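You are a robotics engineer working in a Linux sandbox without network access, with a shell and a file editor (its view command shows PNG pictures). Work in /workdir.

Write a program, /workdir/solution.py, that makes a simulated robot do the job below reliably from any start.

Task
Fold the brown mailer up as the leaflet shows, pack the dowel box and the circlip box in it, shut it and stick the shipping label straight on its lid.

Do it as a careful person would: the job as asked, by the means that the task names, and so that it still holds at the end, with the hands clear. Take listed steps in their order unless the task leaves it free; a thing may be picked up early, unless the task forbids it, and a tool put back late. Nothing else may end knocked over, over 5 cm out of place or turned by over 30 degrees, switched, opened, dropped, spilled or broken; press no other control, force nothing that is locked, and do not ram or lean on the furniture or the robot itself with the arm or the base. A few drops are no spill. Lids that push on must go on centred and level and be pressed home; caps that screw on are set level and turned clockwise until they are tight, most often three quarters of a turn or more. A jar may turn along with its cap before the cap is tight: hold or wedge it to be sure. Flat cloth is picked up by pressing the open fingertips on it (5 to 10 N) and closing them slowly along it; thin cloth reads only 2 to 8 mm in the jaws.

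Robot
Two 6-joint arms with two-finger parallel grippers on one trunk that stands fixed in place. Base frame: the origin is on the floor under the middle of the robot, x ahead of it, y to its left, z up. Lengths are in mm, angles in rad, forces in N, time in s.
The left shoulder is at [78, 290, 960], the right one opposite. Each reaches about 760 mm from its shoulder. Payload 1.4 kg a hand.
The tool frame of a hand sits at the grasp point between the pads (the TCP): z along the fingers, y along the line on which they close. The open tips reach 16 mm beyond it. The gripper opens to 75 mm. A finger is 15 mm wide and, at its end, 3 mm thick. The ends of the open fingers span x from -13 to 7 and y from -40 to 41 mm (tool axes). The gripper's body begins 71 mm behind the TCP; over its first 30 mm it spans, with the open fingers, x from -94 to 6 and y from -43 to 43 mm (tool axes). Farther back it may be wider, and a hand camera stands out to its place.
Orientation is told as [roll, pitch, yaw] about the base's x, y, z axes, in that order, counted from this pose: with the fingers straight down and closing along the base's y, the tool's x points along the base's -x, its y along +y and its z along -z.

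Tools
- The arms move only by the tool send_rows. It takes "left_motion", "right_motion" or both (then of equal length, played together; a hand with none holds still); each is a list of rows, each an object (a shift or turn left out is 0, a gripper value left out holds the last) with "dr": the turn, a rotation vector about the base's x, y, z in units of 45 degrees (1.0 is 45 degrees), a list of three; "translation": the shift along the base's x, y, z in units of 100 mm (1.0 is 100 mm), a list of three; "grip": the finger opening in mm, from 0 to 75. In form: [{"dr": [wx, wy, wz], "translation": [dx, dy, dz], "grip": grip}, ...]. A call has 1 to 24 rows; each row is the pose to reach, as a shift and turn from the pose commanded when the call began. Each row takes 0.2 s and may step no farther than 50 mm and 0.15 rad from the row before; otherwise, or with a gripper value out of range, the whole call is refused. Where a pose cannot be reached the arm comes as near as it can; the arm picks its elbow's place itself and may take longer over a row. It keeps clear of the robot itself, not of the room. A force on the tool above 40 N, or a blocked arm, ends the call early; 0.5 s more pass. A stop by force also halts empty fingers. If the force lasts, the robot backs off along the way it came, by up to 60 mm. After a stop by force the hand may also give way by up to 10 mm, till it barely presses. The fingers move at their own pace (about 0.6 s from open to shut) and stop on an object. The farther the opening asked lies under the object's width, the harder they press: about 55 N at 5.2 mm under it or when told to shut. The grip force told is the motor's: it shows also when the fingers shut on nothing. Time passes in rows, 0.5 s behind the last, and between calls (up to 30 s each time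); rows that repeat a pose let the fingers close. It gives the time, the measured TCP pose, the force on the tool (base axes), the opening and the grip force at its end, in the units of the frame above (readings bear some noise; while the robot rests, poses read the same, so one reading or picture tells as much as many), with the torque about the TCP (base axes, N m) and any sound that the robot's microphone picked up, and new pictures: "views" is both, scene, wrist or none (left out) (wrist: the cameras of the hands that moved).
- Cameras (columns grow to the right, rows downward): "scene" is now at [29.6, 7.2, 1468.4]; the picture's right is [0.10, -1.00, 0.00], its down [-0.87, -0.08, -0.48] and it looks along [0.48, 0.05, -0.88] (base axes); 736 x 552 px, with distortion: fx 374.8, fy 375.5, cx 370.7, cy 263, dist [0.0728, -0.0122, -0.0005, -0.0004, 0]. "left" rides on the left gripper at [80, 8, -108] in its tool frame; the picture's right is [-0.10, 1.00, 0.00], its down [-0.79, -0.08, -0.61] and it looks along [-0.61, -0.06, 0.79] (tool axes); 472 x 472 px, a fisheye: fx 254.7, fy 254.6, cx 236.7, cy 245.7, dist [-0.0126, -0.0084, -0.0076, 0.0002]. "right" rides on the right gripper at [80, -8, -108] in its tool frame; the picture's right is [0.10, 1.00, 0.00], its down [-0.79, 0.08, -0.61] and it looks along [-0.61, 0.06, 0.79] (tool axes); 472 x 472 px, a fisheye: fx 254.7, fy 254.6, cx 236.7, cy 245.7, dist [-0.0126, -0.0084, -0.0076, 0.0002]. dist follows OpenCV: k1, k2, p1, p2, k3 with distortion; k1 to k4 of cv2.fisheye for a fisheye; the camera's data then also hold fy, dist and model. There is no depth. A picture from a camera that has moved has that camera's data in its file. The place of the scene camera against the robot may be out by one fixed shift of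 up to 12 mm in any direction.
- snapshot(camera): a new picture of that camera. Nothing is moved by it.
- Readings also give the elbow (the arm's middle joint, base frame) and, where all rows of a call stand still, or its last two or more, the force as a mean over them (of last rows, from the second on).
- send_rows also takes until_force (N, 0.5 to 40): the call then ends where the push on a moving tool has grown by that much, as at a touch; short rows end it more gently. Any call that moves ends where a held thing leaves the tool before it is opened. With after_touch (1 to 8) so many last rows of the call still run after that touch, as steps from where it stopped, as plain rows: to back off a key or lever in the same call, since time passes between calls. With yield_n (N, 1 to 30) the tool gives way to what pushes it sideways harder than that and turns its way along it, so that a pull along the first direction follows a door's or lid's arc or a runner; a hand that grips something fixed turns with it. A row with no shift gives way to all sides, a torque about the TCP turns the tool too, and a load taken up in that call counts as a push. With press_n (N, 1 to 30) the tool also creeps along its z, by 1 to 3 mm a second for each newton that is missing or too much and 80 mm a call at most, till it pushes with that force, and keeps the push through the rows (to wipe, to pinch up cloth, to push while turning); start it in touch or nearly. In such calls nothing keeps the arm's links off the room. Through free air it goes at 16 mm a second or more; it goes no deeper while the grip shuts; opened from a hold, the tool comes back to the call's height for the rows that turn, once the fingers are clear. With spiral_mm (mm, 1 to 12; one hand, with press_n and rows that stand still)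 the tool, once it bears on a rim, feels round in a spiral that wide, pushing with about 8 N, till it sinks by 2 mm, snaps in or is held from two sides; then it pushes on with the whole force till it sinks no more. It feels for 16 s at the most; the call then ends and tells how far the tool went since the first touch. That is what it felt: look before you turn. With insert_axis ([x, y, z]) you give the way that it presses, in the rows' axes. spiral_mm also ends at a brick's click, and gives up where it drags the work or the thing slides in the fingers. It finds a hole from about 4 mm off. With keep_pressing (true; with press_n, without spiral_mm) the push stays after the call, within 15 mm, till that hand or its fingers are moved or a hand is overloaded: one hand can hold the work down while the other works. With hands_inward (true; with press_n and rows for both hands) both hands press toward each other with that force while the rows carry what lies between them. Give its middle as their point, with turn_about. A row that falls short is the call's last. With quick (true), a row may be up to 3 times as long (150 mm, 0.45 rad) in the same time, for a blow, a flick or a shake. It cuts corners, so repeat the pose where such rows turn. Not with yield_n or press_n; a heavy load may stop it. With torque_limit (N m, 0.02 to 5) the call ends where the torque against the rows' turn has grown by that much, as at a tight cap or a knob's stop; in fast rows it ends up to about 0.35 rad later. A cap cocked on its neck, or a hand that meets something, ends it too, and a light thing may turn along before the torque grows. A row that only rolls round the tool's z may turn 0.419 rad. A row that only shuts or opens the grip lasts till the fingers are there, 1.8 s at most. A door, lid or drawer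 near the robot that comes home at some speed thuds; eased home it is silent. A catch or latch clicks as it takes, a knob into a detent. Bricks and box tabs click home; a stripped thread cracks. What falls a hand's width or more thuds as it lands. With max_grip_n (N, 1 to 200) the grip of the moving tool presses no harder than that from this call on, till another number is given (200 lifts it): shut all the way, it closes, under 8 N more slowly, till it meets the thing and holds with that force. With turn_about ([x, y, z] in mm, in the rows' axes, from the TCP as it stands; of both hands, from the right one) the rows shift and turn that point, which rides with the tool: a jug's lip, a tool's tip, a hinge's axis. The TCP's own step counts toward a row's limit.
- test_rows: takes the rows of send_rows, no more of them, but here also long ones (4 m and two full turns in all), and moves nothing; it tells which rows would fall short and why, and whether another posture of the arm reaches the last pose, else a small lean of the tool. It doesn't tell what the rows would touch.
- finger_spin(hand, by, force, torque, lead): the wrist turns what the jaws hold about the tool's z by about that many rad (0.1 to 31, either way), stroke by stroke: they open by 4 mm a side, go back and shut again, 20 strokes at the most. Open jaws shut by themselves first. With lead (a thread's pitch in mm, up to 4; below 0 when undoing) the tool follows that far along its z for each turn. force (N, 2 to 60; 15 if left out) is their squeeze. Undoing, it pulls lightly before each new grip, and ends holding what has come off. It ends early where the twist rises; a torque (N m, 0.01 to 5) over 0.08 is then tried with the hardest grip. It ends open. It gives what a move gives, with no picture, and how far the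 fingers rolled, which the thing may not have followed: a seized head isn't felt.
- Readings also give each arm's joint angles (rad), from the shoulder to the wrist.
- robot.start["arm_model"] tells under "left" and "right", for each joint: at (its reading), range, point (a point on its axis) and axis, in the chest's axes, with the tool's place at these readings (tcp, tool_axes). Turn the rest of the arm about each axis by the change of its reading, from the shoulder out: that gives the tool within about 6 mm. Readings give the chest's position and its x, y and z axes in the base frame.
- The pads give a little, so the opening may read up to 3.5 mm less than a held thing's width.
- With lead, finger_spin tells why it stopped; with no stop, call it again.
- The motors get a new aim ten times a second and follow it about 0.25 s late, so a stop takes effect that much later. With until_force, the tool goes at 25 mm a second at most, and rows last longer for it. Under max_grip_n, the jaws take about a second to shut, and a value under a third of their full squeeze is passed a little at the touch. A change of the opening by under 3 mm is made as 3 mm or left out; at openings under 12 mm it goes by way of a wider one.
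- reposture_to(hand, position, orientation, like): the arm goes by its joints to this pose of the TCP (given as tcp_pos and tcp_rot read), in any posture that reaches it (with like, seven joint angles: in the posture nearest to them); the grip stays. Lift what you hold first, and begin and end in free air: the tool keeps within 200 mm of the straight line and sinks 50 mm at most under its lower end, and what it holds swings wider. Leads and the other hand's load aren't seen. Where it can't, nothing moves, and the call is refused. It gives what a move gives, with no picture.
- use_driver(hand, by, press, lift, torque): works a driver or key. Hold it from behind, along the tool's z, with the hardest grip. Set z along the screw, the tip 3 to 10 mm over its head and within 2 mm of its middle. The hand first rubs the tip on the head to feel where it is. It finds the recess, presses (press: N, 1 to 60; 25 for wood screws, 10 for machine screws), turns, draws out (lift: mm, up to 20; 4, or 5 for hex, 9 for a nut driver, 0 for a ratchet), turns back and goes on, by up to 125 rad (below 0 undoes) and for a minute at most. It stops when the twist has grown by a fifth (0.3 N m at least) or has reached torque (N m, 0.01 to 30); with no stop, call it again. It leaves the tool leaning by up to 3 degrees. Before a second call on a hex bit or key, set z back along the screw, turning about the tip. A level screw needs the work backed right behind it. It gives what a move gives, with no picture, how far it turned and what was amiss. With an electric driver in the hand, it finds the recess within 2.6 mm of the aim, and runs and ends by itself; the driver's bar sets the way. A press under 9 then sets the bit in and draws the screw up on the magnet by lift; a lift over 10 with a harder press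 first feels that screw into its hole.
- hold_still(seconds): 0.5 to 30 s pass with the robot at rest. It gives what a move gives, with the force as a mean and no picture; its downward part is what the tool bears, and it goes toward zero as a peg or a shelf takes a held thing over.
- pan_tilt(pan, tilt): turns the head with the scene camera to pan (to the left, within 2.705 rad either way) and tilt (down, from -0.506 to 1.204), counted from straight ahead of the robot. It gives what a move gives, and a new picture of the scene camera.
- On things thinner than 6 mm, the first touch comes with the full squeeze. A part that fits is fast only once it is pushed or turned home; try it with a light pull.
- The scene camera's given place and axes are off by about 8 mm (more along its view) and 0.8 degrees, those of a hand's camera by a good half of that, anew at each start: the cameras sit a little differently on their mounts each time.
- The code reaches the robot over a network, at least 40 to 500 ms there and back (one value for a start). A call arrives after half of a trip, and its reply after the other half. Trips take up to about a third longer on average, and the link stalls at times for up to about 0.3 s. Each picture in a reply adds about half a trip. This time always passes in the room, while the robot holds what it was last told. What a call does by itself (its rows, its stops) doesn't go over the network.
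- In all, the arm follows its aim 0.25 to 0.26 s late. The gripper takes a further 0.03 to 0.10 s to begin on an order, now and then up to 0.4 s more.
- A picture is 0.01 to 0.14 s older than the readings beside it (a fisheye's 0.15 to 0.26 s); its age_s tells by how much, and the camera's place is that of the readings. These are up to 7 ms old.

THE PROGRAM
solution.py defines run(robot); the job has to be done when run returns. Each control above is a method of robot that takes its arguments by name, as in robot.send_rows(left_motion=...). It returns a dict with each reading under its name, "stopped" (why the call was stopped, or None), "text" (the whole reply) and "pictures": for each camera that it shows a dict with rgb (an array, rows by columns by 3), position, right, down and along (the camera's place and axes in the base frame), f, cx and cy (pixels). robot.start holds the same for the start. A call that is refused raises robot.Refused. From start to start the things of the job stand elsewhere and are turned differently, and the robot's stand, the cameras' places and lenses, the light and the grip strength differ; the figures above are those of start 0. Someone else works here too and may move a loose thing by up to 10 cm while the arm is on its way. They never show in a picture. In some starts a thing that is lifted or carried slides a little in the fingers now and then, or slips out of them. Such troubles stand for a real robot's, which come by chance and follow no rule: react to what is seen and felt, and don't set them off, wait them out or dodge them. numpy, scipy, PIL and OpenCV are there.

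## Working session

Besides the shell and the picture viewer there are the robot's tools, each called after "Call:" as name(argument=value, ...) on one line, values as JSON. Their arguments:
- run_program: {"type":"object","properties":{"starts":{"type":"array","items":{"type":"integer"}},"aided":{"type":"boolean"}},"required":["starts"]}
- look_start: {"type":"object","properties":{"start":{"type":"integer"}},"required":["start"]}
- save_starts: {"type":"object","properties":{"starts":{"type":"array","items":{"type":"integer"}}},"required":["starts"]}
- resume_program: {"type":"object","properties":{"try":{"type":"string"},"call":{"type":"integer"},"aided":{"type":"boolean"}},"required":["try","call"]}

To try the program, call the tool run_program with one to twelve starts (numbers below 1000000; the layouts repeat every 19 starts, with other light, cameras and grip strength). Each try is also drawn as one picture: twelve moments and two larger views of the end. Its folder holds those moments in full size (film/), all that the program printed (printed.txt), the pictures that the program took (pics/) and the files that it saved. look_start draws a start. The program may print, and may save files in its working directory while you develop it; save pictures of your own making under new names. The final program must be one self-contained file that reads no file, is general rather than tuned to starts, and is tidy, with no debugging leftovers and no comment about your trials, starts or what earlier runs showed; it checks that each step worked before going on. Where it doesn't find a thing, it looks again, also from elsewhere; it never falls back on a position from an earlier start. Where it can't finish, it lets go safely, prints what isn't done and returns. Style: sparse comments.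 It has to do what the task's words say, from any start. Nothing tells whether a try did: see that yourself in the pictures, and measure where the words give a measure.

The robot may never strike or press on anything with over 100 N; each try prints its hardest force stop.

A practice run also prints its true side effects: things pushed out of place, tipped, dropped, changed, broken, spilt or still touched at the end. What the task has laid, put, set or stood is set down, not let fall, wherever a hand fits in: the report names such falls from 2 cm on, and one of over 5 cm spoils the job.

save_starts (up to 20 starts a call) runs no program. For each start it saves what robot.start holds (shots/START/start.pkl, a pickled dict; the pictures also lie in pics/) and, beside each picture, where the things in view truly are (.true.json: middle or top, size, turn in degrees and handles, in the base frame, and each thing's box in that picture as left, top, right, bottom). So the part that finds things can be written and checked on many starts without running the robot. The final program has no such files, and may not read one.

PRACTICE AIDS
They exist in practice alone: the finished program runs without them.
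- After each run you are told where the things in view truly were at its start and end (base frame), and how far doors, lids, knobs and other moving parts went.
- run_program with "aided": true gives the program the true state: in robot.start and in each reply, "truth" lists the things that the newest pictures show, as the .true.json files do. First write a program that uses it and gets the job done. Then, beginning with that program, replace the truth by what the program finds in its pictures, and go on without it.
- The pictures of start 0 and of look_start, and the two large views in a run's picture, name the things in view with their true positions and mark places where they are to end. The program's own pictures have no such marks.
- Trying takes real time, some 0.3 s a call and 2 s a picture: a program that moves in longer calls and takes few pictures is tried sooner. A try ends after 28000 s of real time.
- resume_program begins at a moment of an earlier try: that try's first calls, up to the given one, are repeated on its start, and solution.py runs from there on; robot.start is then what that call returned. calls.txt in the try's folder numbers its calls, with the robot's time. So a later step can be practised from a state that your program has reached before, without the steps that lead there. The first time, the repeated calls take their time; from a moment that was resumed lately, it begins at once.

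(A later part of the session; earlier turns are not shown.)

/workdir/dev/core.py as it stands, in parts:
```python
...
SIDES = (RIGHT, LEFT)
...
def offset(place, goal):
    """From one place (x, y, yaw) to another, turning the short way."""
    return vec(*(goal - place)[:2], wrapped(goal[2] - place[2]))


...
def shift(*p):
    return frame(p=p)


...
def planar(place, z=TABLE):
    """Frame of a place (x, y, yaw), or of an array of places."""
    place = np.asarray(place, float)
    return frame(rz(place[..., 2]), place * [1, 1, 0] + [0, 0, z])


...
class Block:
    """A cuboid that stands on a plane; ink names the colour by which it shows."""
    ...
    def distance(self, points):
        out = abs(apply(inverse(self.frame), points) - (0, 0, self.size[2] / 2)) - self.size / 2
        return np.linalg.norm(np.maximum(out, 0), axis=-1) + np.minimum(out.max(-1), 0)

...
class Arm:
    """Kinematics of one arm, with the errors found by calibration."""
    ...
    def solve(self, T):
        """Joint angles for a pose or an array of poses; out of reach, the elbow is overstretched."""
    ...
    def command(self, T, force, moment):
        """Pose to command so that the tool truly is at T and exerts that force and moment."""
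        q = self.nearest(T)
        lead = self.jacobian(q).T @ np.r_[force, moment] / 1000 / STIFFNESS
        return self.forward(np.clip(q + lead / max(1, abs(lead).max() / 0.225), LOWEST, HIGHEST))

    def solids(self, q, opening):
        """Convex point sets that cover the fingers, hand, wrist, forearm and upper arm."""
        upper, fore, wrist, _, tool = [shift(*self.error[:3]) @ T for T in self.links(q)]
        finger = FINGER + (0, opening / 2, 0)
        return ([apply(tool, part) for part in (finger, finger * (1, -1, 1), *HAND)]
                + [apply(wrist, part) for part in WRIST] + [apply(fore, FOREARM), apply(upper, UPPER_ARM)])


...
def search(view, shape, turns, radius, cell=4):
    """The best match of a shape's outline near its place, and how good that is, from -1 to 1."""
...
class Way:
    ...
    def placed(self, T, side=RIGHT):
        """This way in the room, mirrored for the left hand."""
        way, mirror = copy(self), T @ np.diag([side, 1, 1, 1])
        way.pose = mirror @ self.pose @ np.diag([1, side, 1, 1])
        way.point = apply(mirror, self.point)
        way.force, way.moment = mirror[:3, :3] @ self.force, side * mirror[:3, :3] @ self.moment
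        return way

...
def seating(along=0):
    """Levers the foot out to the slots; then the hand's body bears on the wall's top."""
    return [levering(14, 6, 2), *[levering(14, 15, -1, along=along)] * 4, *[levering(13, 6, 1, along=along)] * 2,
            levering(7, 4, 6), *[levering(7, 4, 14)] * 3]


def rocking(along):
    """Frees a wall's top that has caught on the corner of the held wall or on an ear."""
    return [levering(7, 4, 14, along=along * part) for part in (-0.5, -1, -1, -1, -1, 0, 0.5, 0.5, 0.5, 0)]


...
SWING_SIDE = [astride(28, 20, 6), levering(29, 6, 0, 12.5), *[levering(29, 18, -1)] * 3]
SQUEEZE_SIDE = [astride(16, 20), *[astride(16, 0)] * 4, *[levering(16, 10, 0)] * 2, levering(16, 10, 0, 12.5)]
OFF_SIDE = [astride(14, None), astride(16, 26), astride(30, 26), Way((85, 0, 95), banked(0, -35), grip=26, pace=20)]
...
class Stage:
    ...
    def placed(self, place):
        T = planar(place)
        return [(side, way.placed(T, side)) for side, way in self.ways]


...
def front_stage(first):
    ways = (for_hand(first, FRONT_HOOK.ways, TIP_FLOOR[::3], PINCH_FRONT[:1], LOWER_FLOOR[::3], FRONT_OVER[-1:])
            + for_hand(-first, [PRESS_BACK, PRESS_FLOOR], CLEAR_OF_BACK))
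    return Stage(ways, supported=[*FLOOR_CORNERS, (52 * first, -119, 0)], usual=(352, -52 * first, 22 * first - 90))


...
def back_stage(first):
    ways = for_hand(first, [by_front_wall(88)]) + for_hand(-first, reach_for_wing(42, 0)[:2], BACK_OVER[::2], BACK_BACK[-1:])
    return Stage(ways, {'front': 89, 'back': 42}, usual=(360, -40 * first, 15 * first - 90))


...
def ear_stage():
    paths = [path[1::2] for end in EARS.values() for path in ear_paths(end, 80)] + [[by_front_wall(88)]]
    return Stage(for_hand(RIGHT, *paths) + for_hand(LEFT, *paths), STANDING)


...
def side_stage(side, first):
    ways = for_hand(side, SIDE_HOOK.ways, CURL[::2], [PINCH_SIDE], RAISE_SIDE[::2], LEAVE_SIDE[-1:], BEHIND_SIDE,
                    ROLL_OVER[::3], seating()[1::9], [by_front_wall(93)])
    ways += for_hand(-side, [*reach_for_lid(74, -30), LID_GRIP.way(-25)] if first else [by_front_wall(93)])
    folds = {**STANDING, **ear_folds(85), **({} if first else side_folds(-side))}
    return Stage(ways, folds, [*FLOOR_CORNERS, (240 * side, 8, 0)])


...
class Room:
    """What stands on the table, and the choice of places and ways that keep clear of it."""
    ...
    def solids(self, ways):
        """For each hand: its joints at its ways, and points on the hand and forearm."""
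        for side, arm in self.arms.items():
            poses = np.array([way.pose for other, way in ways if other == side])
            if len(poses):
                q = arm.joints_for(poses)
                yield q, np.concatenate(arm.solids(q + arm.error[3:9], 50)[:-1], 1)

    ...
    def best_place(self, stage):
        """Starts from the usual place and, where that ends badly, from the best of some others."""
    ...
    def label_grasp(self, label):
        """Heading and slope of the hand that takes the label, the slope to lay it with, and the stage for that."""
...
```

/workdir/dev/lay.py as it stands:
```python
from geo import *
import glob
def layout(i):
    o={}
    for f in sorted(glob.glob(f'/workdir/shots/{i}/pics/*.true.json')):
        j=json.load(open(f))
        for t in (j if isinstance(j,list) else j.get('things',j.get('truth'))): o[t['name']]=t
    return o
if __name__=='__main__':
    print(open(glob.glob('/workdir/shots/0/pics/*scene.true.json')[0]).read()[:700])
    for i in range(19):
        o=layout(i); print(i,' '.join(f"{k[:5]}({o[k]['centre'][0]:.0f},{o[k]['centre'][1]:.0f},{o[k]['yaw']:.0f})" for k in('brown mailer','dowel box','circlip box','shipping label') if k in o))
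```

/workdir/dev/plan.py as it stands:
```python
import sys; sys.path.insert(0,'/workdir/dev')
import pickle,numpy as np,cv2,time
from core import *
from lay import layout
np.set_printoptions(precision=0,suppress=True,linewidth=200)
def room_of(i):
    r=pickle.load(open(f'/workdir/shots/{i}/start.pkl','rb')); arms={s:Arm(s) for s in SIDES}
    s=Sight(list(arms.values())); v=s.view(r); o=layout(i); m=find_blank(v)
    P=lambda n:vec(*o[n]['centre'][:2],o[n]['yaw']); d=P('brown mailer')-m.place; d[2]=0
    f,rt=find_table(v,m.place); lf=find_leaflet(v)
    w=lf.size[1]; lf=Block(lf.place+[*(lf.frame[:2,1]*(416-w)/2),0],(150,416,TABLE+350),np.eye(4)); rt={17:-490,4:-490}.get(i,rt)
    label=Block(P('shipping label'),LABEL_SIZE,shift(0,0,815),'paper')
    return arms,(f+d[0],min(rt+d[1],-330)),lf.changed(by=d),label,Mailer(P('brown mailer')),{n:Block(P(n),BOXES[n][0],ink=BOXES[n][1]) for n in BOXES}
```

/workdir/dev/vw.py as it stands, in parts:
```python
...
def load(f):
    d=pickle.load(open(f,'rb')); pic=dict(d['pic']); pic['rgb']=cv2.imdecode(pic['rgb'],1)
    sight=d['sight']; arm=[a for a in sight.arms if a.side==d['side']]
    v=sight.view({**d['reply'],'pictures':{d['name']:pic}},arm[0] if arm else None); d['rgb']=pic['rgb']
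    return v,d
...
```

Call:
run_program(starts=[55], aided=true)

```text
start 55: the program ran to its end; ended at 21 s after 241 calls; force stops 0; side effects: none; picture: runs/105_start55/film.png
truly, at the start (base frame, mm): brown mailer middle [300.0, -19.0, 741.0], turned -116.0 degrees; dowel box middle [412.0, -333.0, 748.0], turned 10.0 degrees; brown mailer inside top [304.0, -21.0, 743.0], turned -116.0 degrees; circlip box middle [279.0, -326.0, 749.0], turned -120.0 degrees; shipping label middle [496.0, 179.0, 815.0], turned -66.0 degrees; brown mailer front wall middle [224.0, 17.0, 741.0], turned to 0.0 degrees (shut 90.0, open 0.0); brown mailer left front ear middle [273.0, 115.0, 741.0], turned to -0.0 degrees (shut 90.0, open 0.0); brown mailer left outer wall middle [352.0, 88.0, 741.0], turned to -0.0 degrees (shut 90.0, open 0.0); brown mailer right inner wall middle [219.0, -187.0, 741.0], turned to 0.0 degrees (shut 90.0, open 0.0); brown mailer right back ear middle [328.0, -154.0, 741.0], turned to 0.0 degrees (shut 90.0, open 0.0); brown mailer left wall top middle [367.0, 118.0, 741.0], turned to 0.0 degrees (shut 90.0, open 0.0); brown mailer right wall top middle [234.0, -157.0, 741.0], turned to 0.0 degrees (shut 90.0, open 0.0); brown mailer back wall middle [376.0, -56.0, 741.0], turned to -0.0 degrees (shut 90.0, open 0.0); brown mailer right front ear middle [178.0, -81.0, 741.0], turned to -0.0 degrees (shut 90.0, open 0.0); brown mailer right lid wing middle [408.0, -182.0, 741.0], turned to 0.0 degrees (shut 90.0, open 0.0); brown mailer left back ear middle [422.0, 42.0, 741.0], turned to 0.0 degrees (shut 90.0, open 0.0)
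truly, at the end (base frame, mm): brown mailer middle [300.0, -19.0, 741.0], turned -116.0 degrees; dowel box middle [412.0, -333.0, 748.0], turned 10.0 degrees; brown mailer inside top [304.0, -21.0, 743.0], turned -116.0 degrees; circlip box middle [279.0, -326.0, 749.0], turned -120.0 degrees; shipping label middle [496.0, 179.0, 815.0], turned -66.0 degrees; lead boot middle [249.0, 445.0, 749.0], turned -90.0 degrees; lead boot middle [249.0, 500.0, 749.0], turned -90.0 degrees; lead boot middle [249.0, 555.0, 749.0], turned -90.0 degrees; ignition lead middle [400.0, 439.0, 745.0]; ignition lead middle [400.0, 494.0, 745.0]; ignition lead middle [400.0, 549.0, 745.0]; brown mailer right inner wall middle [219.0, -187.0, 741.0], turned to 0.0 degrees (shut 90.0, open 0.0); brown mailer right wall top middle [234.0, -157.0, 741.0], turned to 0.0 degrees (shut 90.0, open 0.0); brown mailer right back ear middle [328.0, -154.0, 741.0], turned to 0.0 degrees (shut 90.0, open 0.0); brown mailer right lid wing middle [408.0, -182.0, 741.0], turned to 0.0 degrees (shut 90.0, open 0.0); brown mailer right outer wall middle [248.0, -127.0, 741.0], turned to -0.0 degrees (shut 90.0, open 0.0)
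truly, parts that move: brown mailer front wall turns from 90 (shut) to 0 (open) degrees: 0 at the start, 0 to 0 on the way, 0 at the end; brown mailer left front ear turns from 90 (shut) to 0 (open) degrees: -0 at the start, -0 to -0 on the way, -0 at the end; brown mailer left outer wall turns from 90 (shut) to 0 (open) degrees: -0 at the start, -0 to -0 on the way, -0 at the end; brown mailer right inner wall turns from 90 (shut) to 0 (open) degrees: 0 at the start, 0 to 0 on the way, 0 at the end; brown mailer right back ear turns from 90 (shut) to 0 (open) degrees: 0 at the start, 0 to 0 on the way, 0 at the end; brown mailer left wall top turns from 90 (shut) to 0 (open) degrees: 0 at the start, 0 to 0 on the way, 0 at the end; brown mailer right wall top turns from 90 (shut) to 0 (open) degrees: 0 at the start, 0 to 0 on the way, 0 at the end; brown mailer back wall turns from 90 (shut) to 0 (open) degrees: -0 at the start, -0 to -0 on the way, -0 at the end
```

```bash
cd /workdir && cat > /tmp/an4.py <<'EOF'
import sys; sys.path.insert(0,'/workdir/dev')
import pickle,re,collections
from core import *
out=pickle.load(open('/workdir/runs/105_start55/probe.pkl','rb'))
arms={s:Arm(s) for s in SIDES}
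tab=collections.defaultdict(list)
for side,poses,text,pitch,yaw,y,z in out:
    m=re.search(r'row (\d+): ([^;]*); short by ([\d.]+)',text)
    if m and 'body' in m.group(2):
        k=int(m.group(1))-1; T=shift(float(m.group(3)),0,0)@poses[k]; q=arms[side].solve(T); s='%3.0f/%3.0f'%(T[0,3],np.degrees(q[2]))
    elif m: s='  ?%s   '%m.group(1)
    else: s='<%3.0f   '%poses[-1][0,3]
    tab[side,pitch,yaw,z].append(s)
for k,v in tab.items(): print('%2d %3d %2d %d'%k,'  '.join(v))
EOF
python /tmp/an4.py
```

```text
-1 -48  0 745 293/128  293/156  293/166  293/171  <308     <320     <326     <314   
-1 -48  0 770 323/126  323/152  323/161  323/166  324/169  324/172  <326     <320   
-1 -48  0 800 325/124  325/151  324/160  324/164  324/168  324/170  323/172  323/170
-1 -48 -8 745 291/133  291/160  291/169  <296     <314     <320     <320     <308   
-1 -48 -8 770 323/130  322/156  322/164  322/168  322/171  <326     <326     322/170
-1 -48 -8 800 323/129  323/155  323/163  322/167  322/170  <320     <320     323/168
-1 -48  8 745 293/122  293/152  293/162  293/168  <296     <314     <320     <320   
-1 -48  8 770 323/120  323/148  323/158  323/163  324/167  324/170  <326     <320   
-1 -48  8 800 325/119  325/147  324/157  324/162  324/166  324/169  323/171  323/171
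-1 -35  0 745 317/119  317/145  317/153  317/157  317/160  317/162  317/163  316/162
-1 -35  0 770 320/118  319/144  319/152  319/156  319/159  319/161  319/162  319/161
-1 -35  0 800 320/117  319/142  319/150  319/154  319/157  319/159  319/160  319/158
-1 -55  0 745 297/131  297/159  297/169  <302     <326     <344     <350     <338   
-1 -55  0 770 305/130  304/159  305/168  <314     <332     <344     <350     <338   
-1 -55  0 800 325/128  326/156  325/165  325/170  <332     <344     <350     <338   
 1 -48  0 745 293/128  293/156  293/166  293/171  <308     <320     <326     <314   
 1 -48  0 770 323/126  323/152  323/161  323/166  324/169  324/172  <326     <320   
 1 -48  0 800 325/124  325/151  324/160  324/164  324/168  324/170  323/172  323/170
 1 -48 -8 745 291/133  290/160  291/169  <296     <314     <320     <320     <308   
 1 -48 -8 770 323/130  322/156  322/164  322/168  322/171  <326     <326     322/170
 1 -48 -8 800 323/129  323/155  323/163  322/167  322/170  <320     <320     323/168
 1 -48  8 745 292/122  293/152  292/163  292/168  <296     <314     <320     <320   
 1 -48  8 770 323/120  323/148  323/158  323/163  324/167  324/170  <326     <320   
 1 -48  8 800 325/119  324/147  324/157  324/162  324/166  324/169  323/171  323/171
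 1 -35  0 745 317/119  317/145  317/153  317/157  317/160  317/162  317/163  316/162
 1 -35  0 770 320/118  319/144  319/152  319/156  319/159  319/161  319/162  319/161
 1 -35  0 800 320/117  319/142  319/150  319/154  319/157  319/159  319/160  319/158
 1 -55  0 745 297/131  297/159  298/168  <302     <326     <344     <350     <338   
 1 -55  0 770 304/130  304/159  304/169  <314     <332     <344     <350     <338   
 1 -55  0 800 325/128  325/156  325/165  325/170  <332     <344     <350     <338   
```

```bash
cd /workdir && cat > /tmp/an5.py <<'EOF'
import sys; sys.path.insert(0,'/workdir/dev')
import pickle,re
from core import *
from scipy.optimize import least_squares
np.set_printoptions(precision=0,suppress=True,linewidth=200)
arms={s:Arm(s) for s in SIDES}
rows=[]
for f in ('104_start0','105_start55'):
  for side,poses,text,*_ in pickle.load(open(f'/workdir/runs/{f}/probe.pkl','rb')):
    m=re.search(r'row (\d+): ([^;]*); short by ([\d.]+)',text); arm=arms[side]
    if m and 'body' in m.group(2): T=shift(float(m.group(3)),0,0)@poses[int(m.group(1))-1]; flag=1
    elif m: continue
    else: T=poses[-1]; flag=0
    q=arm.solve(T); rows.append((flag,q,arm.solids(q,75),T))
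F=np.array([r[0] for r in rows])
def dist(p):
    B=Block((0,0,0),(2*p[0],760,p[2]-p[1]),shift(0,0,p[1]))
    return np.array([[B.distance(x).min() for x in r[2]] for r in rows])
for p in ((160,790,893),(150,790,893),(150,800,893),(150,790,920),(140,790,893),(140,810,893)):
    D=dist(p); e=D[:,:-1].min(1)
    print(p,'flagged',np.percentile(e[F==1],[0,5,25,50,75,95,98,100]),'free',np.percentile(e[F==0],[0,5,25]), np.bincount(D[F==1,:-1].argmin(1)))
D=dist((150,790,893)); e=D[:,:-1].min(1)
for i in np.argsort(-e*F)[:14]: print(np.degrees(rows[i][1]),D[i],rows[i][3][:3,3])
EOF
python /tmp/an5.py; grep -n "class Block" -A22 src/*.py; grep -n CHEST_PLATE src/*.py dev/*.py
```

```text
(160, 790, 893) flagged [-37. -15.  -5.  -3.   3.  11.  11.  49.] free [-25. -11.  -4.] [ 22  23   0  28   0 277]
(150, 790, 893) flagged [-37.  -8.   4.   6.   7.  11.  12.  49.] free [-25. -11.  -0.] [ 22  27   0  13   0 288]
(150, 800, 893) flagged [-37.  -8.   5.   7.  14.  21.  21.  49.] free [-25. -11.  -0.] [ 22  27   0  34   0 267]
(150, 790, 920) flagged [-64. -22.   3.   5.   7.  11.  11.  22.] free [-52. -33. -11.] [ 23  28   0   3   0 265   0   0  31]
(140, 790, 893) flagged [-37.  -2.  13.  14.  16.  19.  20.  49.] free [-25. -11.   7.] [ 24  28   0   8   0 286   0   0   4]
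(140, 810, 893) flagged [-37.  -2.  15.  17.  27.  29.  33.  49.] free [-25. -11.   7.] [ 24  28   0  26   0 264   0   0   8]
[-14. -20. 143.  45.  24.  17.] [ 83.  86.  89. 116.  76.  49. 185. 205. 209. 204.  48.] [ 246. -290.  892.]
[-10. -21. 151.  27.  22. -12.] [103.  68.  74. 108.  51.  23. 170. 184. 172. 171.  47.] [ 267. -264.  871.]
[ -8. -15. 147.  32.  27.   4.] [ 95.  90.  89. 113.  52.  23. 178. 193. 183. 180.  53.] [ 262. -252.  871.]
[-36. -17. 147.  44.  31.  26.] [ 63.  47.  47.  78.  51.  23. 138. 162. 179. 175.  51.] [ 224. -333.  871.]
[ 26. -14. 146.  39. -30. -18.] [ 70.  83.  69.  98.  51.  23. 155. 176. 181. 179.  53.] [248. 311. 871.]
[-47.  22. 158. -43.  22.  17.] [128.  82.  81.  31.  24.  12.  68.  82.  32.  64.  46.] [310. 108. 763.]
[-48.  23. 154. -37.  28.  24.] [124.  96.  91.  33.  27.  12.  71.  85.  35.  66.  46.] [316. 107. 763.]
[ 64.  37. 120. -10. -37. -39.] [ 95. 124.  90.  33.  26.  12.  61.  75.  44.  65.  34.] [315.  43. 763.]
[-57.  28. 141. -26.  33.  31.] [124.  92.  88.  32.  25.  11.  64.  79.  39.  65.  41.] [314.  38. 763.]
[ 24.  17. 148.  12.  39.  56.] [ 11. 107.  37.  64.  68.  45. 127. 140.  99. 110.  51.] [ 213. -147.  762.]
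[ 45.  14. 139.  12.  35.  61.] [ 11.  94.  32.  53.  94.  95. 120. 135. 114. 129.  54.] [220. -49. 799.]
[ 60.  31. 134. -21. -34. -33.] [ 90. 124.  87.  31.  25.  11.  62.  76.  40.  64.  39.] [313.  -8. 763.]
[ 63.  37. 117.   1. -43. -52.] [114. 115. 104.  37.  31.  11.  65.  80.  53.  71.  34.] [321.  24. 763.]
[-36.  19. 164. -46.  25.  20.] [118. 107.  99.  35.  29.  11.  81.  94.  34.  68.  49.] [319. 180. 763.]
src/a_geometry.py:146:class Block:
src/a_geometry.py-147-    """A cuboid that stands on a plane; ink names the colour by which it shows."""
src/a_geometry.py-148-
src/a_geometry.py-149-    folds = {}
src/a_geometry.py-150-
src/a_geometry.py-151-    def __init__(self, place, size, plane=shift(0, 0, TABLE), ink=None):
src/a_geometry.py-152-        self.place, self.size, self.plane, self.ink = vec(*place), vec(*size), plane, ink
src/a_geometry.py-153-
src/a_geometry.py-154-    @property
src/a_geometry.py-155-    def frame(self):
src/a_geometry.py-156-        return self.plane @ planar(self.place, 0)
src/a_geometry.py-157-
src/a_geometry.py-158-    def changed(self, folds=(), by=(0, 0, 0)):
src/a_geometry.py-159-        return Block(self.place + by, self.size, self.plane, self.ink)
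src/a_geometry.py-160-
src/a_geometry.py-161-    def distance(self, points):
src/a_geometry.py-162-        out = abs(apply(inverse(self.frame), points) - (0, 0, self.size[2] / 2)) - self.size / 2
src/a_geometry.py-163-        return np.linalg.norm(np.maximum(out, 0), axis=-1) + np.minimum(out.max(-1), 0)
src/a_geometry.py-164-
src/a_geometry.py-165-    def outlines(self, layers=2):
src/a_geometry.py-166-        x, y, z = self.size
src/a_geometry.py-167-        corners = cuboid((-x / 2, x / 2), (-y / 2, y / 2), (0, z))
src/a_geometry.py-168-        faces = ((1, 3, 7, 5), (0, 1, 3, 2), (4, 5, 7, 6), (0, 1, 5, 4), (2, 3, 7, 6))
src/b_arm.py:10:CHEST_PLATE = Block((0, 0, 0), (320, 760, 16), shift(0, 0, 877))
src/h_plan.py:105:                      (35 - CHEST_PLATE.distance(points).min(1)) / 7]
dev/core.py:181:CHEST_PLATE = Block((0, 0, 0), (320, 760, 16), shift(0, 0, 877))
dev/core.py:1343:                      (35 - CHEST_PLATE.distance(points).min(1)) / 7]
dev/dry2.py:44:                        plate=min(plate,CHEST_PLATE.distance(cl[h]).min())
```

```bash
cd /workdir && cat > /tmp/pl4.py <<'EOF'
import sys; sys.path.insert(0,'/workdir/dev')
from plan import *
B=Block((0,0,0),(300,760,110),shift(0,0,790))
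for i in map(int,sys.argv[1:]):
    arms,table,lf,label,m,boxes=room_of(i); R=Room(arms,table,lf,label)
    h,take,lay,cs=R.label_grasp(label)
    def cost(side):
        stages = (front_stage(side), back_stage(side), side_stage(-side, True))
        return sum(R.cost(R.best_place(s), s) for s in stages) + abs(offset(m.place, stages[0].usual)[2]) / 45
    first=min(SIDES,key=cost); o=f'{i:2d} first {first:2d}'
    for n,st in (('F',front_stage(first)),('B',back_stage(first)),('E',ear_stage()),('S1',side_stage(-first,True)),('S2',side_stage(first,False)),('C',cs)):
        p=R.best_place(st); d=[]; d0=[]
        ways=st.placed(p)
        if n[0]=='S':
            s=-first if n=='S1' else first
            ways+=[(s,w.placed(planar(p),s)) for w in SWING_SIDE+seating()+rocking(8)+rocking(-8)+SQUEEZE_SIDE+OFF_SIDE]
        for side,way in ways:
            q=arms[side].solve(arms[side].command(way.pose,way.force,way.moment)); d.append(min(B.distance(x).min() for x in arms[side].solids(q,way.grip or 20)[:-1]))
            q=arms[side].solve(way.pose); d0.append(min(B.distance(x).min() for x in arms[side].solids(q,way.grip or 20)[:-1]))
        o+=f' | {n}{p} c{R.cost(p,st):.0f} d{min(d0):.0f}/{min(d):.0f}'
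    print(o,flush=True)
EOF
(python /tmp/pl4.py 0 1 2 3 4 5 6 7 8 > /tmp/o1 &  python /tmp/pl4.py 9 10 11 12 13 14 15 16 17 18 > /tmp/o2; wait); cat /tmp/o1 /tmp/o2
```

```text
 0 first -1 | F[ 357.   46. -118.] c1 d42/36 | B[ 347.   39. -107.] c0 d106/54 | E[380.   0. -90.] c0 d87/89 | S1[353. -20. -84.] c1 d47/8 | S2[364.  -9. -88.] c0 d47/8 | C[376.   8. -92.] c3 d39/43
 1 first -1 | F[ 371.   43. -100.] c2 d47/52 | B[ 354.   40. -104.] c0 d113/69 | E[376. -21. -91.] c0 d81/83 | S1[353. -19. -84.] c1 d47/8 | S2[363.  -0. -85.] c4 d39/6 | C[380. -14. -96.] c6 d39/43
 2 first  1 | F[406. -52. -73.] c1 d86/83 | B[383. -40. -75.] c0 d142/94 | E[380.   0. -90.] c0 d87/89 | S1[373.  26. -98.] c1 d68/22 | S2[380.   0. -90.] c0 d65/16 | C[381.   3. -94.] c0 d40/43
 3 first -1 | F[ 367.   44. -113.] c0 d51/45 | B[ 340.   41. -107.] c0 d97/45 | E[366. -19. -88.] c0 d68/70 | S1[358. -22. -83.] c1 d52/11 | S2[357. -30. -89.] c0 d40/9 | C[409. -10. -93.] c4 d42/42
 4 first  1 | F[352. -93. -60.] c3 d39/32 | B[ 309. -135.  -69.] c4 d52/17 | E[360. -83. -80.] c4 d39/41 | S1[ 303. -127. -107.] c19 d15/11 | S2[380.   0. -90.] c0 d65/16 | C[366. -57. -94.] c14 d29/33
 5 first -1 | F[ 425.   92. -112.] c65 d105/101 | B[ 443.   42. -115.] c3 d171/111 | E[412.   0. -90.] c0 d119/121 | S1[420. -71. -81.] c6 d118/63 | S2[412.   0. -90.] c0 d97/43 | C[413.  -6. -92.] c1 d46/47
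 6 first -1 | F[ 370.   -6. -112.] c1 d53/48 | B[ 336.   -7. -104.] c1 d94/55 | E[390. -77. -91.] c2 d93/96 | S1[358. -22. -83.] c1 d52/11 | S2[362. -78. -89.] c2 d45/14 | C[373. -66. -98.] c5 d40/42
 7 first  1 | F[425. -89. -69.] c56 d105/101 | B[439. -54. -66.] c3 d170/110 | E[409.   0. -90.] c0 d116/118 | S1[419.  70. -99.] c5 d116/62 | S2[409.   0. -90.] c0 d94/41 | C[411.  -9. -92.] c1 d55/58
 8 first -1 | F[373.  12. -94.] c4 d47/53 | B[ 335.   36. -103.] c0 d93/57 | E[363. -18. -89.] c0 d66/68 | S1[363. -57. -86.] c1 d53/8 | S2[363. -97. -93.] c3 d51/17 | C[384. -10. -95.] c6 d40/44
 9 first -1 | F[ 399.   53. -108.] c1 d80/77 | B[ 377.   40. -104.] c0 d136/92 | E[380.   0. -90.] c0 d87/89 | S1[368. -24. -83.] c1 d62/18 | S2[380.   0. -90.] c0 d65/16 | C[381.   3. -94.] c0 d40/43
10 first -1 | F[ 367.   29. -113.] c0 d51/45 | B[ 359.   29. -105.] c0 d118/71 | E[358. -47. -91.] c1 d62/64 | S1[358. -22. -83.] c1 d52/11 | S2[374. -44. -91.] c1 d59/14 | C[384. -15. -91.] c3 d36/40
11 first -1 | F[ 406.   52. -107.] c1 d86/84 | B[ 384.   40. -105.] c0 d144/94 | E[380.   0. -90.] c0 d87/89 | S1[374. -26. -82.] c1 d69/23 | S2[380.   0. -90.] c0 d65/16 | C[372.   7. -89.] c1 d39/43
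12 first -1 | F[ 370.  -18. -110.] c2 d52/48 | B[ 358.  -19. -106.] c1 d117/68 | E[365. -95. -90.] c3 d70/72 | S1[358. -28. -84.] c1 d51/10 | S2[378. -89. -93.] c2 d67/23 | C[375. -65. -97.] c8 d23/28
13 first -1 | F[ 368.   52. -112.] c0 d51/46 | B[ 360.   40. -105.] c0 d119/73 | E[380.   0. -90.] c0 d87/89 | S1[358. -22. -83.] c1 d52/11 | S2[380.   0. -90.] c0 d65/16 | C[377.  -7. -92.] c0 d39/43
14 first -1 | F[ 368.   52. -112.] c0 d51/46 | B[ 360.   40. -105.] c0 d119/73 | E[378.  -1. -90.] c0 d84/86 | S1[358. -22. -83.] c1 d52/11 | S2[372. -23. -90.] c0 d58/12 | C[381.   3. -94.] c3 d40/43
15 first  1 | F[403. -54. -73.] c1 d84/81 | B[390. -84. -66.] c2 d122/71 | E[378.  -9. -90.] c0 d84/86 | S1[356. 114. -90.] c6 d41/3 | S2[380.   0. -90.] c0 d65/16 | C[382.  -7. -95.] c6 d40/43
16 first -1 | F[ 407.   52. -107.] c2 d87/85 | B[ 386.   40. -106.] c0 d145/94 | E[380.   0. -90.] c0 d87/89 | S1[375. -27. -82.] c1 d71/24 | S2[380.   0. -90.] c0 d65/16 | C[381.  -1. -94.] c0 d34/38
17 first  1 | F[369. -99. -69.] c1 d52/46 | B[311. -96. -70.] c2 d55/15 | E[357. -47. -86.] c1 d52/54 | S1[320. 114. -97.] c6 d15/-9 | S2[371.  -4. -90.] c0 d57/10 | C[372. -73. -97.] c11 d32/36
18 first -1 | F[ 404.   27. -107.] c2 d84/82 | B[ 381.   35. -105.] c0 d139/93 | E[380.   0. -90.] c0 d87/89 | S1[371. -25. -83.] c1 d66/20 | S2[365. -23. -87.] c0 d44/9 | C[381.   3. -94.] c3 d40/43
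```

```bash
cd /workdir && grep -h "out of reach" runs/10[0-3]_*/log.txt | sed 's/.*(row [0-9]*: //; s/;.*//' | sort | uniq -c; grep -n -A1 "out of reach" runs/103_*/log.txt | grep -v start55 | cut -c1-250 | head -40
```

```text
     13 the arm would meet the other arm
     11 the arm would meet the robot's body
runs/103_start41/log.txt:242:325 !! left hand out of reach, approached as far as the arm can: row 1 (row 1: the arm would meet the other arm; short by 18.0 mm and 0.0 rad)
runs/103_start41/log.txt:243:326 !! left hand out of reach, approached as far as the arm can: row 1 (row 1: the arm would meet the other arm; short by 29.0 mm and 0.122 rad)
runs/103_start41/log.txt:244:327 !! left hand out of reach, approached as far as the arm can: row 1 (row 1: the arm would meet the other arm; short by 20.0 mm and 0.087 rad)
runs/103_start41/log.txt:245:328 !! left hand out of reach, approached as far as the arm can: row 1 (row 1: the arm would meet the other arm; short by 32.0 mm and 0.14 rad)
runs/103_start41/log.txt:246:329 !! left hand out of reach, approached as far as the arm can: row 1 (row 1: the arm would meet the other arm; short by 37.0 mm and 0.14 rad)
runs/103_start41/log.txt:247:330 !! left hand out of reach, approached as far as the arm can: row 1 (row 1: the arm would meet the other arm; short by 37.0 mm and 0.14 rad)
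runs/103_start41/log.txt:248:331 !! left hand out of reach, approached as far as the arm can: row 1 (row 1: the arm would meet the other arm; short by 36.0 mm and 0.14 rad)
runs/103_start41/log.txt-249-333 stick_label/release R[20. 25. 91.] lag[ 4.  0. -5.] f[-0. -3. -1.] g0.0 M421,-8,-86 
--
runs/103_start41/log.txt:262:351 !! right hand out of reach, approached as far as the arm can: row 3 (row 3: the arm would meet the other arm; short by 6.0 mm and 0.0 rad)
runs/103_start41/log.txt:263:352 !! right hand out of reach, approached as far as the arm can: row 1 (row 1: the arm would meet the other arm; short by 10.0 mm and 0.017 rad)
runs/103_start41/log.txt:264:353 !! right hand out of reach, approached as far as the arm can: row 1 (row 1: the arm would meet the other arm; short by 9.0 mm and 0.017 rad)
runs/103_start41/log.txt-265-353 stick_label/press/press R[ 2. 28. 63.] lag[0. 1. 9.] f[ 1. -1.  0.] g0.0 M421,-8,-86 
runs/103_start41/log.txt:266:354 !! right hand out of reach, approached as far as the arm can: row 1 (row 1: the arm would meet the other arm; short by 12.0 mm and 0.017 rad)
runs/103_start41/log.txt:267:355 !! right hand out of reach, approached as far as the arm can: row 1 (row 1: the arm would meet the other arm; short by 13.0 mm and 0.017 rad)
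runs/103_start41/log.txt-268-355 stick_label/press/press R[ 2. 28. 55.] lag[ 0.  2. 17.] f[ 0. -0.  1.] g0.0 M421,-8,-86 
runs/103_start41/log.txt:269:356 !! right hand out of reach, approached as far as the arm can: row 1 (row 1: the arm would meet the other arm; short by 9.0 mm and 0.017 rad)
runs/103_start41/log.txt-270-357 stick_label/release R[ 2. 28. 91.] lag[ 2.  0. -5.] f[ 1. -4.  0.] g0.0 M421,-8,-86 
--
```

```bash
cd /workdir && for d in runs/103_*; do echo $d; grep -h "seat_side\|heard" $d/log.txt | grep -v "\[.*95\.\]" | sed 's/[a-z_]*\/latch_side\/seat_side//' | cut -c1-110; done | head -120; grep -h "== end" runs/103_*/log.txt | cut -c1-200
```

```text
runs/103_start39
193  R[87. 22.  7.] lag[ 0. -3.  1.] f[-1. -2. 21.] g10.9 M371,-62,-87 riw=110 rwt=70
195  R[87. 22.  7.] lag[ 0. -3.  2.] f[-1. -2. 22.] g10.9 M371,-62,-87 
196 !! heard: click, click
197  R[87. 22.  7.] lag[-1. -3. -1.] f[-2. -2. 18.] g13.6 M371,-62,-87 riw=87 rwt=93
228 !! heard: click, click
229  L[-87.  22.   7.] lag[ 2. -5. -2.] f[-1. -1. 18.] g13.6 M384,-3,-80 liw=86 lwt=94
runs/103_start41
188 !! heard: click, click
189  R[87. 22.  7.] lag[ 1. -2.  0.] f[ 1. -2. 19.] g11.0 M359,-21,-85 rwt=93 riw=87
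221  L[-87.  22.   7.] lag[2. 2. 5.] f[-0. -0. 20.] g11.0 M366,-25,-87 lwt=69 liw=109
223 !! heard: click, click
223  L[-87.  22.   7.] lag[ 0. -1.  2.] f[ 2.  0. 18.] g13.7 M364,-24,-85 lwt=86 liw=94
runs/103_start42
178 !! heard: click, click
178  L[-87.  22.   7.] lag[-1. -1.  1.] f[ 1. -1. 16.] g13.6 M304,-127,-107 lwt=90 liw=91
209 !! heard: click, click
210  R[87. 22.  7.] lag[-4.  2.  3.] f[-2.  1. 16.] g13.6 M391,0,-93 riw=97 rwt=82
runs/103_start43
156  L[-87.  22.   7.] lag[-3.  2.  4.] f[-1. -3. 20.] g12.9 M425,92,-97 liw=108 lwt=69 lid=-23
158 !! heard: click, click | stopped in row 9 (left hand): the held thing left the tool; the commanded pose is
159  L[-87.  22.   7.] lag[-6. -3.  0.] f[-0. -2. 19.] g12.5 M422,93,-96 liw=88 lwt=92
190  R[87. 22.  7.] lag[-0.  6.  5.] f[ 0. -2. 19.] g13.1 M418,-5,-94 riw=107 rwt=69
192 !! heard: click, click
193  R[87. 22.  7.] lag[2. 0. 3.] f[-0. -1. 16.] g12.7 M417,-6,-95 riw=98 rwt=83
runs/103_start44
189  R[87. 22.  7.] lag[ 2.  2. 16.] f[  7. -13.  32.] g9.9 M360,-24,-83 riw=108 rwt=72
191  R[87. 22.  7.] lag[ 1.  5. 16.] f[  7. -12.  31.] g9.9 M362,-24,-83 riw=104 rwt=76
193  R[87. 22.  7.] lag[ 1.  6. 15.] f[  6. -11.  28.] g9.9 M363,-24,-83 riw=101 rwt=79
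194 !! heard: click, click
195  R[87. 22.  7.] lag[ 1.  7. 15.] f[  6. -10.  28.] g10.1 M363,-23,-82 fw=89
226  L[-87.  22.   7.] lag[-0. -3.  3.] f[-0.  0. 18.] g12.5 M358,-71,-84 liw=109 lwt=69
228 !! heard: click, click
228  L[-87.  22.   7.] lag[-2. -6.  1.] f[ 0. -1. 16.] g12.2 M356,-70,-82 liw=94 lwt=87
runs/103_start46
172 !! heard: click, click | stopped in row 17 (right hand): the held thing left the tool; the commanded pose 
174  R[87. 22.  7.] lag[ 0. -1.  0.] f[ 0. -1. 18.] g11.6 M343,-22,-84 riw=86 rwt=94
206  L[-87.  22.   7.] lag[3. 2. 4.] f[-0. -1. 19.] g12.5 M349,-82,-93 lwt=70 liw=109
208 !! heard: click, click
208  L[-87.  22.   7.] lag[-0. -2.  1.] f[-1. -0. 17.] g12.5 M347,-80,-92 lwt=88 liw=93
runs/103_start48
195 !! heard: click, click
195  R[87. 22.  7.] lag[-1.  2.  3.] f[-1.  1. 17.] g13.8 M353,-7,-86 riw=98 rwt=81
227 !! heard: click, click
227  L[-87.  22.   7.] lag[ 2. -8. -2.] f[ 0. -3. 18.] g11.5 M398,-47,-89 liw=88 lwt=92
runs/103_start50
182  R[87. 22.  7.] lag[-0. -1.  4.] f[-1. -3. 21.] g12.6 M356,-31,-85 riw=109 rwt=69 bw=91 lid=-27
184 !! heard: click, click
184  R[87. 22.  7.] lag[ 1. -3.  1.] f[ 0. -5. 22.] g12.6 M355,-30,-85 riw=86 rwt=94
215 !! heard: click, click
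216  L[-87.  22.   7.] lag[ 2. -0.  0.] f[ 1.  1. 15.] g13.6 M384,-90,-90 liw=98 lwt=82
runs/103_start52
183 !! heard: click, click
184  R[87. 22.  7.] lag[ 1. -1.  0.] f[ 0.  0. 15.] g11.2 M361,-21,-84 riw=90 rwt=90 bw=90
214 !! heard: click, click | stopped in row 15 (left hand): the held thing left the tool; the commanded pose i
216  L[-87.  22.   7.] lag[-2. -4.  1.] f[ 2.  0. 16.] g12.2 M381,-18,-85 liw=92 lwt=89
runs/103_start53
170 !! heard: click, click
170  L[-87.  22.   7.] lag[-0.  2.  2.] f[ 0.  0. 17.] g13.7 M362,96,-89 lwt=88 liw=93
202  R[87. 22.  7.] lag[-2.  2.  4.] f[-1.  1. 18.] g12.2 M388,1,-93 riw=108 rwt=70
204 !! heard: click, click
204  R[87. 22.  7.] lag[-0. -3.  1.] f[ 0. -0. 17.] g12.2 M387,0,-94 riw=91 rwt=90
runs/103_start54
190  L[-87.  22.   7.] lag[0. 6. 4.] f[-0.  1. 15.] g13.1 M387,12,-100 liw=107 lwt=69
191 !! heard: click, click | stopped in row 10 (left hand): the held thing left the tool; the commanded pose i
193  L[-87.  22.   7.] lag[-3. -4. -0.] f[-0. -1. 19.] g12.4 M384,11,-98 liw=86 lwt=94
225 !! heard: click, click
226  R[87. 22.  7.] lag[-1.  1.  3.] f[ 0.  1. 16.] g13.7 M376,-5,-94 riw=95 rwt=85
runs/103_start55
201 !! heard: click, click
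202  L[-87.  22.   7.] lag[-3.  2.  3.] f[ 1. -1. 20.] g13.7 M337,134,-97 lwt=94 liw=86
243  R[87. 22.  7.] lag[-7. -0.  2.] f[ 0. -1. 19.] g13.2 M383,-8,-91 riw=107 rwt=69
245 !! heard: click, click
246  R[87. 22.  7.] lag[-2. -4. -1.] f[-1. -0. 16.] g11.8 M381,-10,-93 riw=96 rwt=84
362 == end tf=88 lid=91 rfe=90 riw=88 rlw=103 rwt=91 row=90 rbe=90 bw=91 llw=103 fw=89 lbe=90 liw=87 lwt=93 low=90 lfe=90 {'dowel box': ([400.0, -38.0, 751.0], -177.0, 0), 'circlip box': ([393.0, 21.0
363 == end tf=88 rlw=103 lid=91 rfe=90 rbe=90 rwt=91 row=90 riw=88 bw=91 fw=89 llw=103 lbe=90 lfe=90 low=90 lwt=85 liw=94 {'dowel box': ([427.0, -36.0, 751.0], -175.0, 0), 'circlip box': ([417.0, 25.0
348 == end riw=97 rwt=82 row=90 rfe=90 lfe=90 fw=89 lwt=88 liw=91 low=90 rbe=90 bw=91 rlw=103 lid=91 lbe=90 llw=103 tf=88 {'dowel box': ([386.0, -98.0, 751.0], 177.0, 0), 'circlip box': ([386.0, -38.0
378 == end lfe=90 liw=89 lwt=90 low=90 fw=89 rfe=90 riw=97 rwt=82 row=90 rbe=90 bw=91 lbe=90 rlw=102 lid=92 llw=103 tf=88 {'dowel box': ([425.0, -49.0, 751.0], -1.0, 0), 'circlip box': ([429.0, 13.0, 
356 == end liw=94 riw=99 lwt=86 rwt=81 row=90 low=90 lbe=90 rfe=90 rbe=90 lfe=90 bw=91 llw=103 rlw=103 lid=92 tf=88 fw=89 {'dowel box': ([381.0, -77.0, 751.0], 179.0, 0), 'circlip box': ([385.0, -17.0
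345 == end riw=87 rwt=92 row=90 lfe=90 rfe=90 fw=89 low=90 rbe=90 lwt=86 liw=93 bw=91 rlw=103 lbe=90 lid=92 llw=103 tf=88 {'dowel box': ([393.0, -46.0, 751.0], -177.0, 0), 'circlip box': ([388.0, 15.0
365 == end riw=98 rfe=90 rwt=81 row=90 lbe=90 bw=91 llw=103 rbe=90 fw=89 liw=89 lwt=91 low=90 rlw=103 lid=92 tf=88 lfe=90 {'dowel box': ([385.0, -38.0, 751.0], -178.0, 0), 'circlip box': ([385.0, 23.0
344 == end riw=87 rfe=90 rwt=92 row=90 fw=89 liw=97 lwt=82 low=90 lfe=90 bw=91 lbe=90 rbe=90 rlw=103 lid=91 tf=88 llw=103 {'dowel box': ([381.0, -92.0, 751.0], 176.0, 0), 'circlip box': ([383.0, -33.0
350 == end liw=91 lfe=90 lwt=88 low=90 fw=89 riw=90 rwt=89 row=90 rfe=90 rbe=90 bw=91 lbe=90 llw=103 rlw=103 lid=91 tf=88 {'dowel box': ([401.0, -24.0, 751.0], 3.0, 0), 'circlip box': ([395.0, 35.0, 7
331 == end riw=91 rwt=89 rfe=90 row=90 fw=89 lfe=90 low=90 lwt=85 liw=94 rbe=90 bw=91 rlw=103 lid=91 tf=88 llw=103 lbe=90 {'dowel box': ([388.0, -44.0, 751.0], 0.0, 0), 'circlip box': ([385.0, 17.0, 7
348 == end liw=87 lwt=92 lfe=90 low=90 fw=89 rfe=90 riw=95 rwt=85 row=90 lbe=90 bw=91 rbe=90 rlw=103 lid=92 tf=88 llw=103 {'dowel box': ([384.0, -38.0, 751.0], 176.0, 0), 'circlip box': ([392.0, 23.0,
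374 == end riw=96 rwt=83 rbe=90 rlw=103 row=90 lfe=90 low=90 lwt=94 liw=86 rfe=90 bw=91 fw=89 lid=92 lbe=90 tf=88 llw=103 {'dowel box': ([374.0, -106.0, 751.0], -5.0, 0), 'circlip box': ([377.0, -46.0
```

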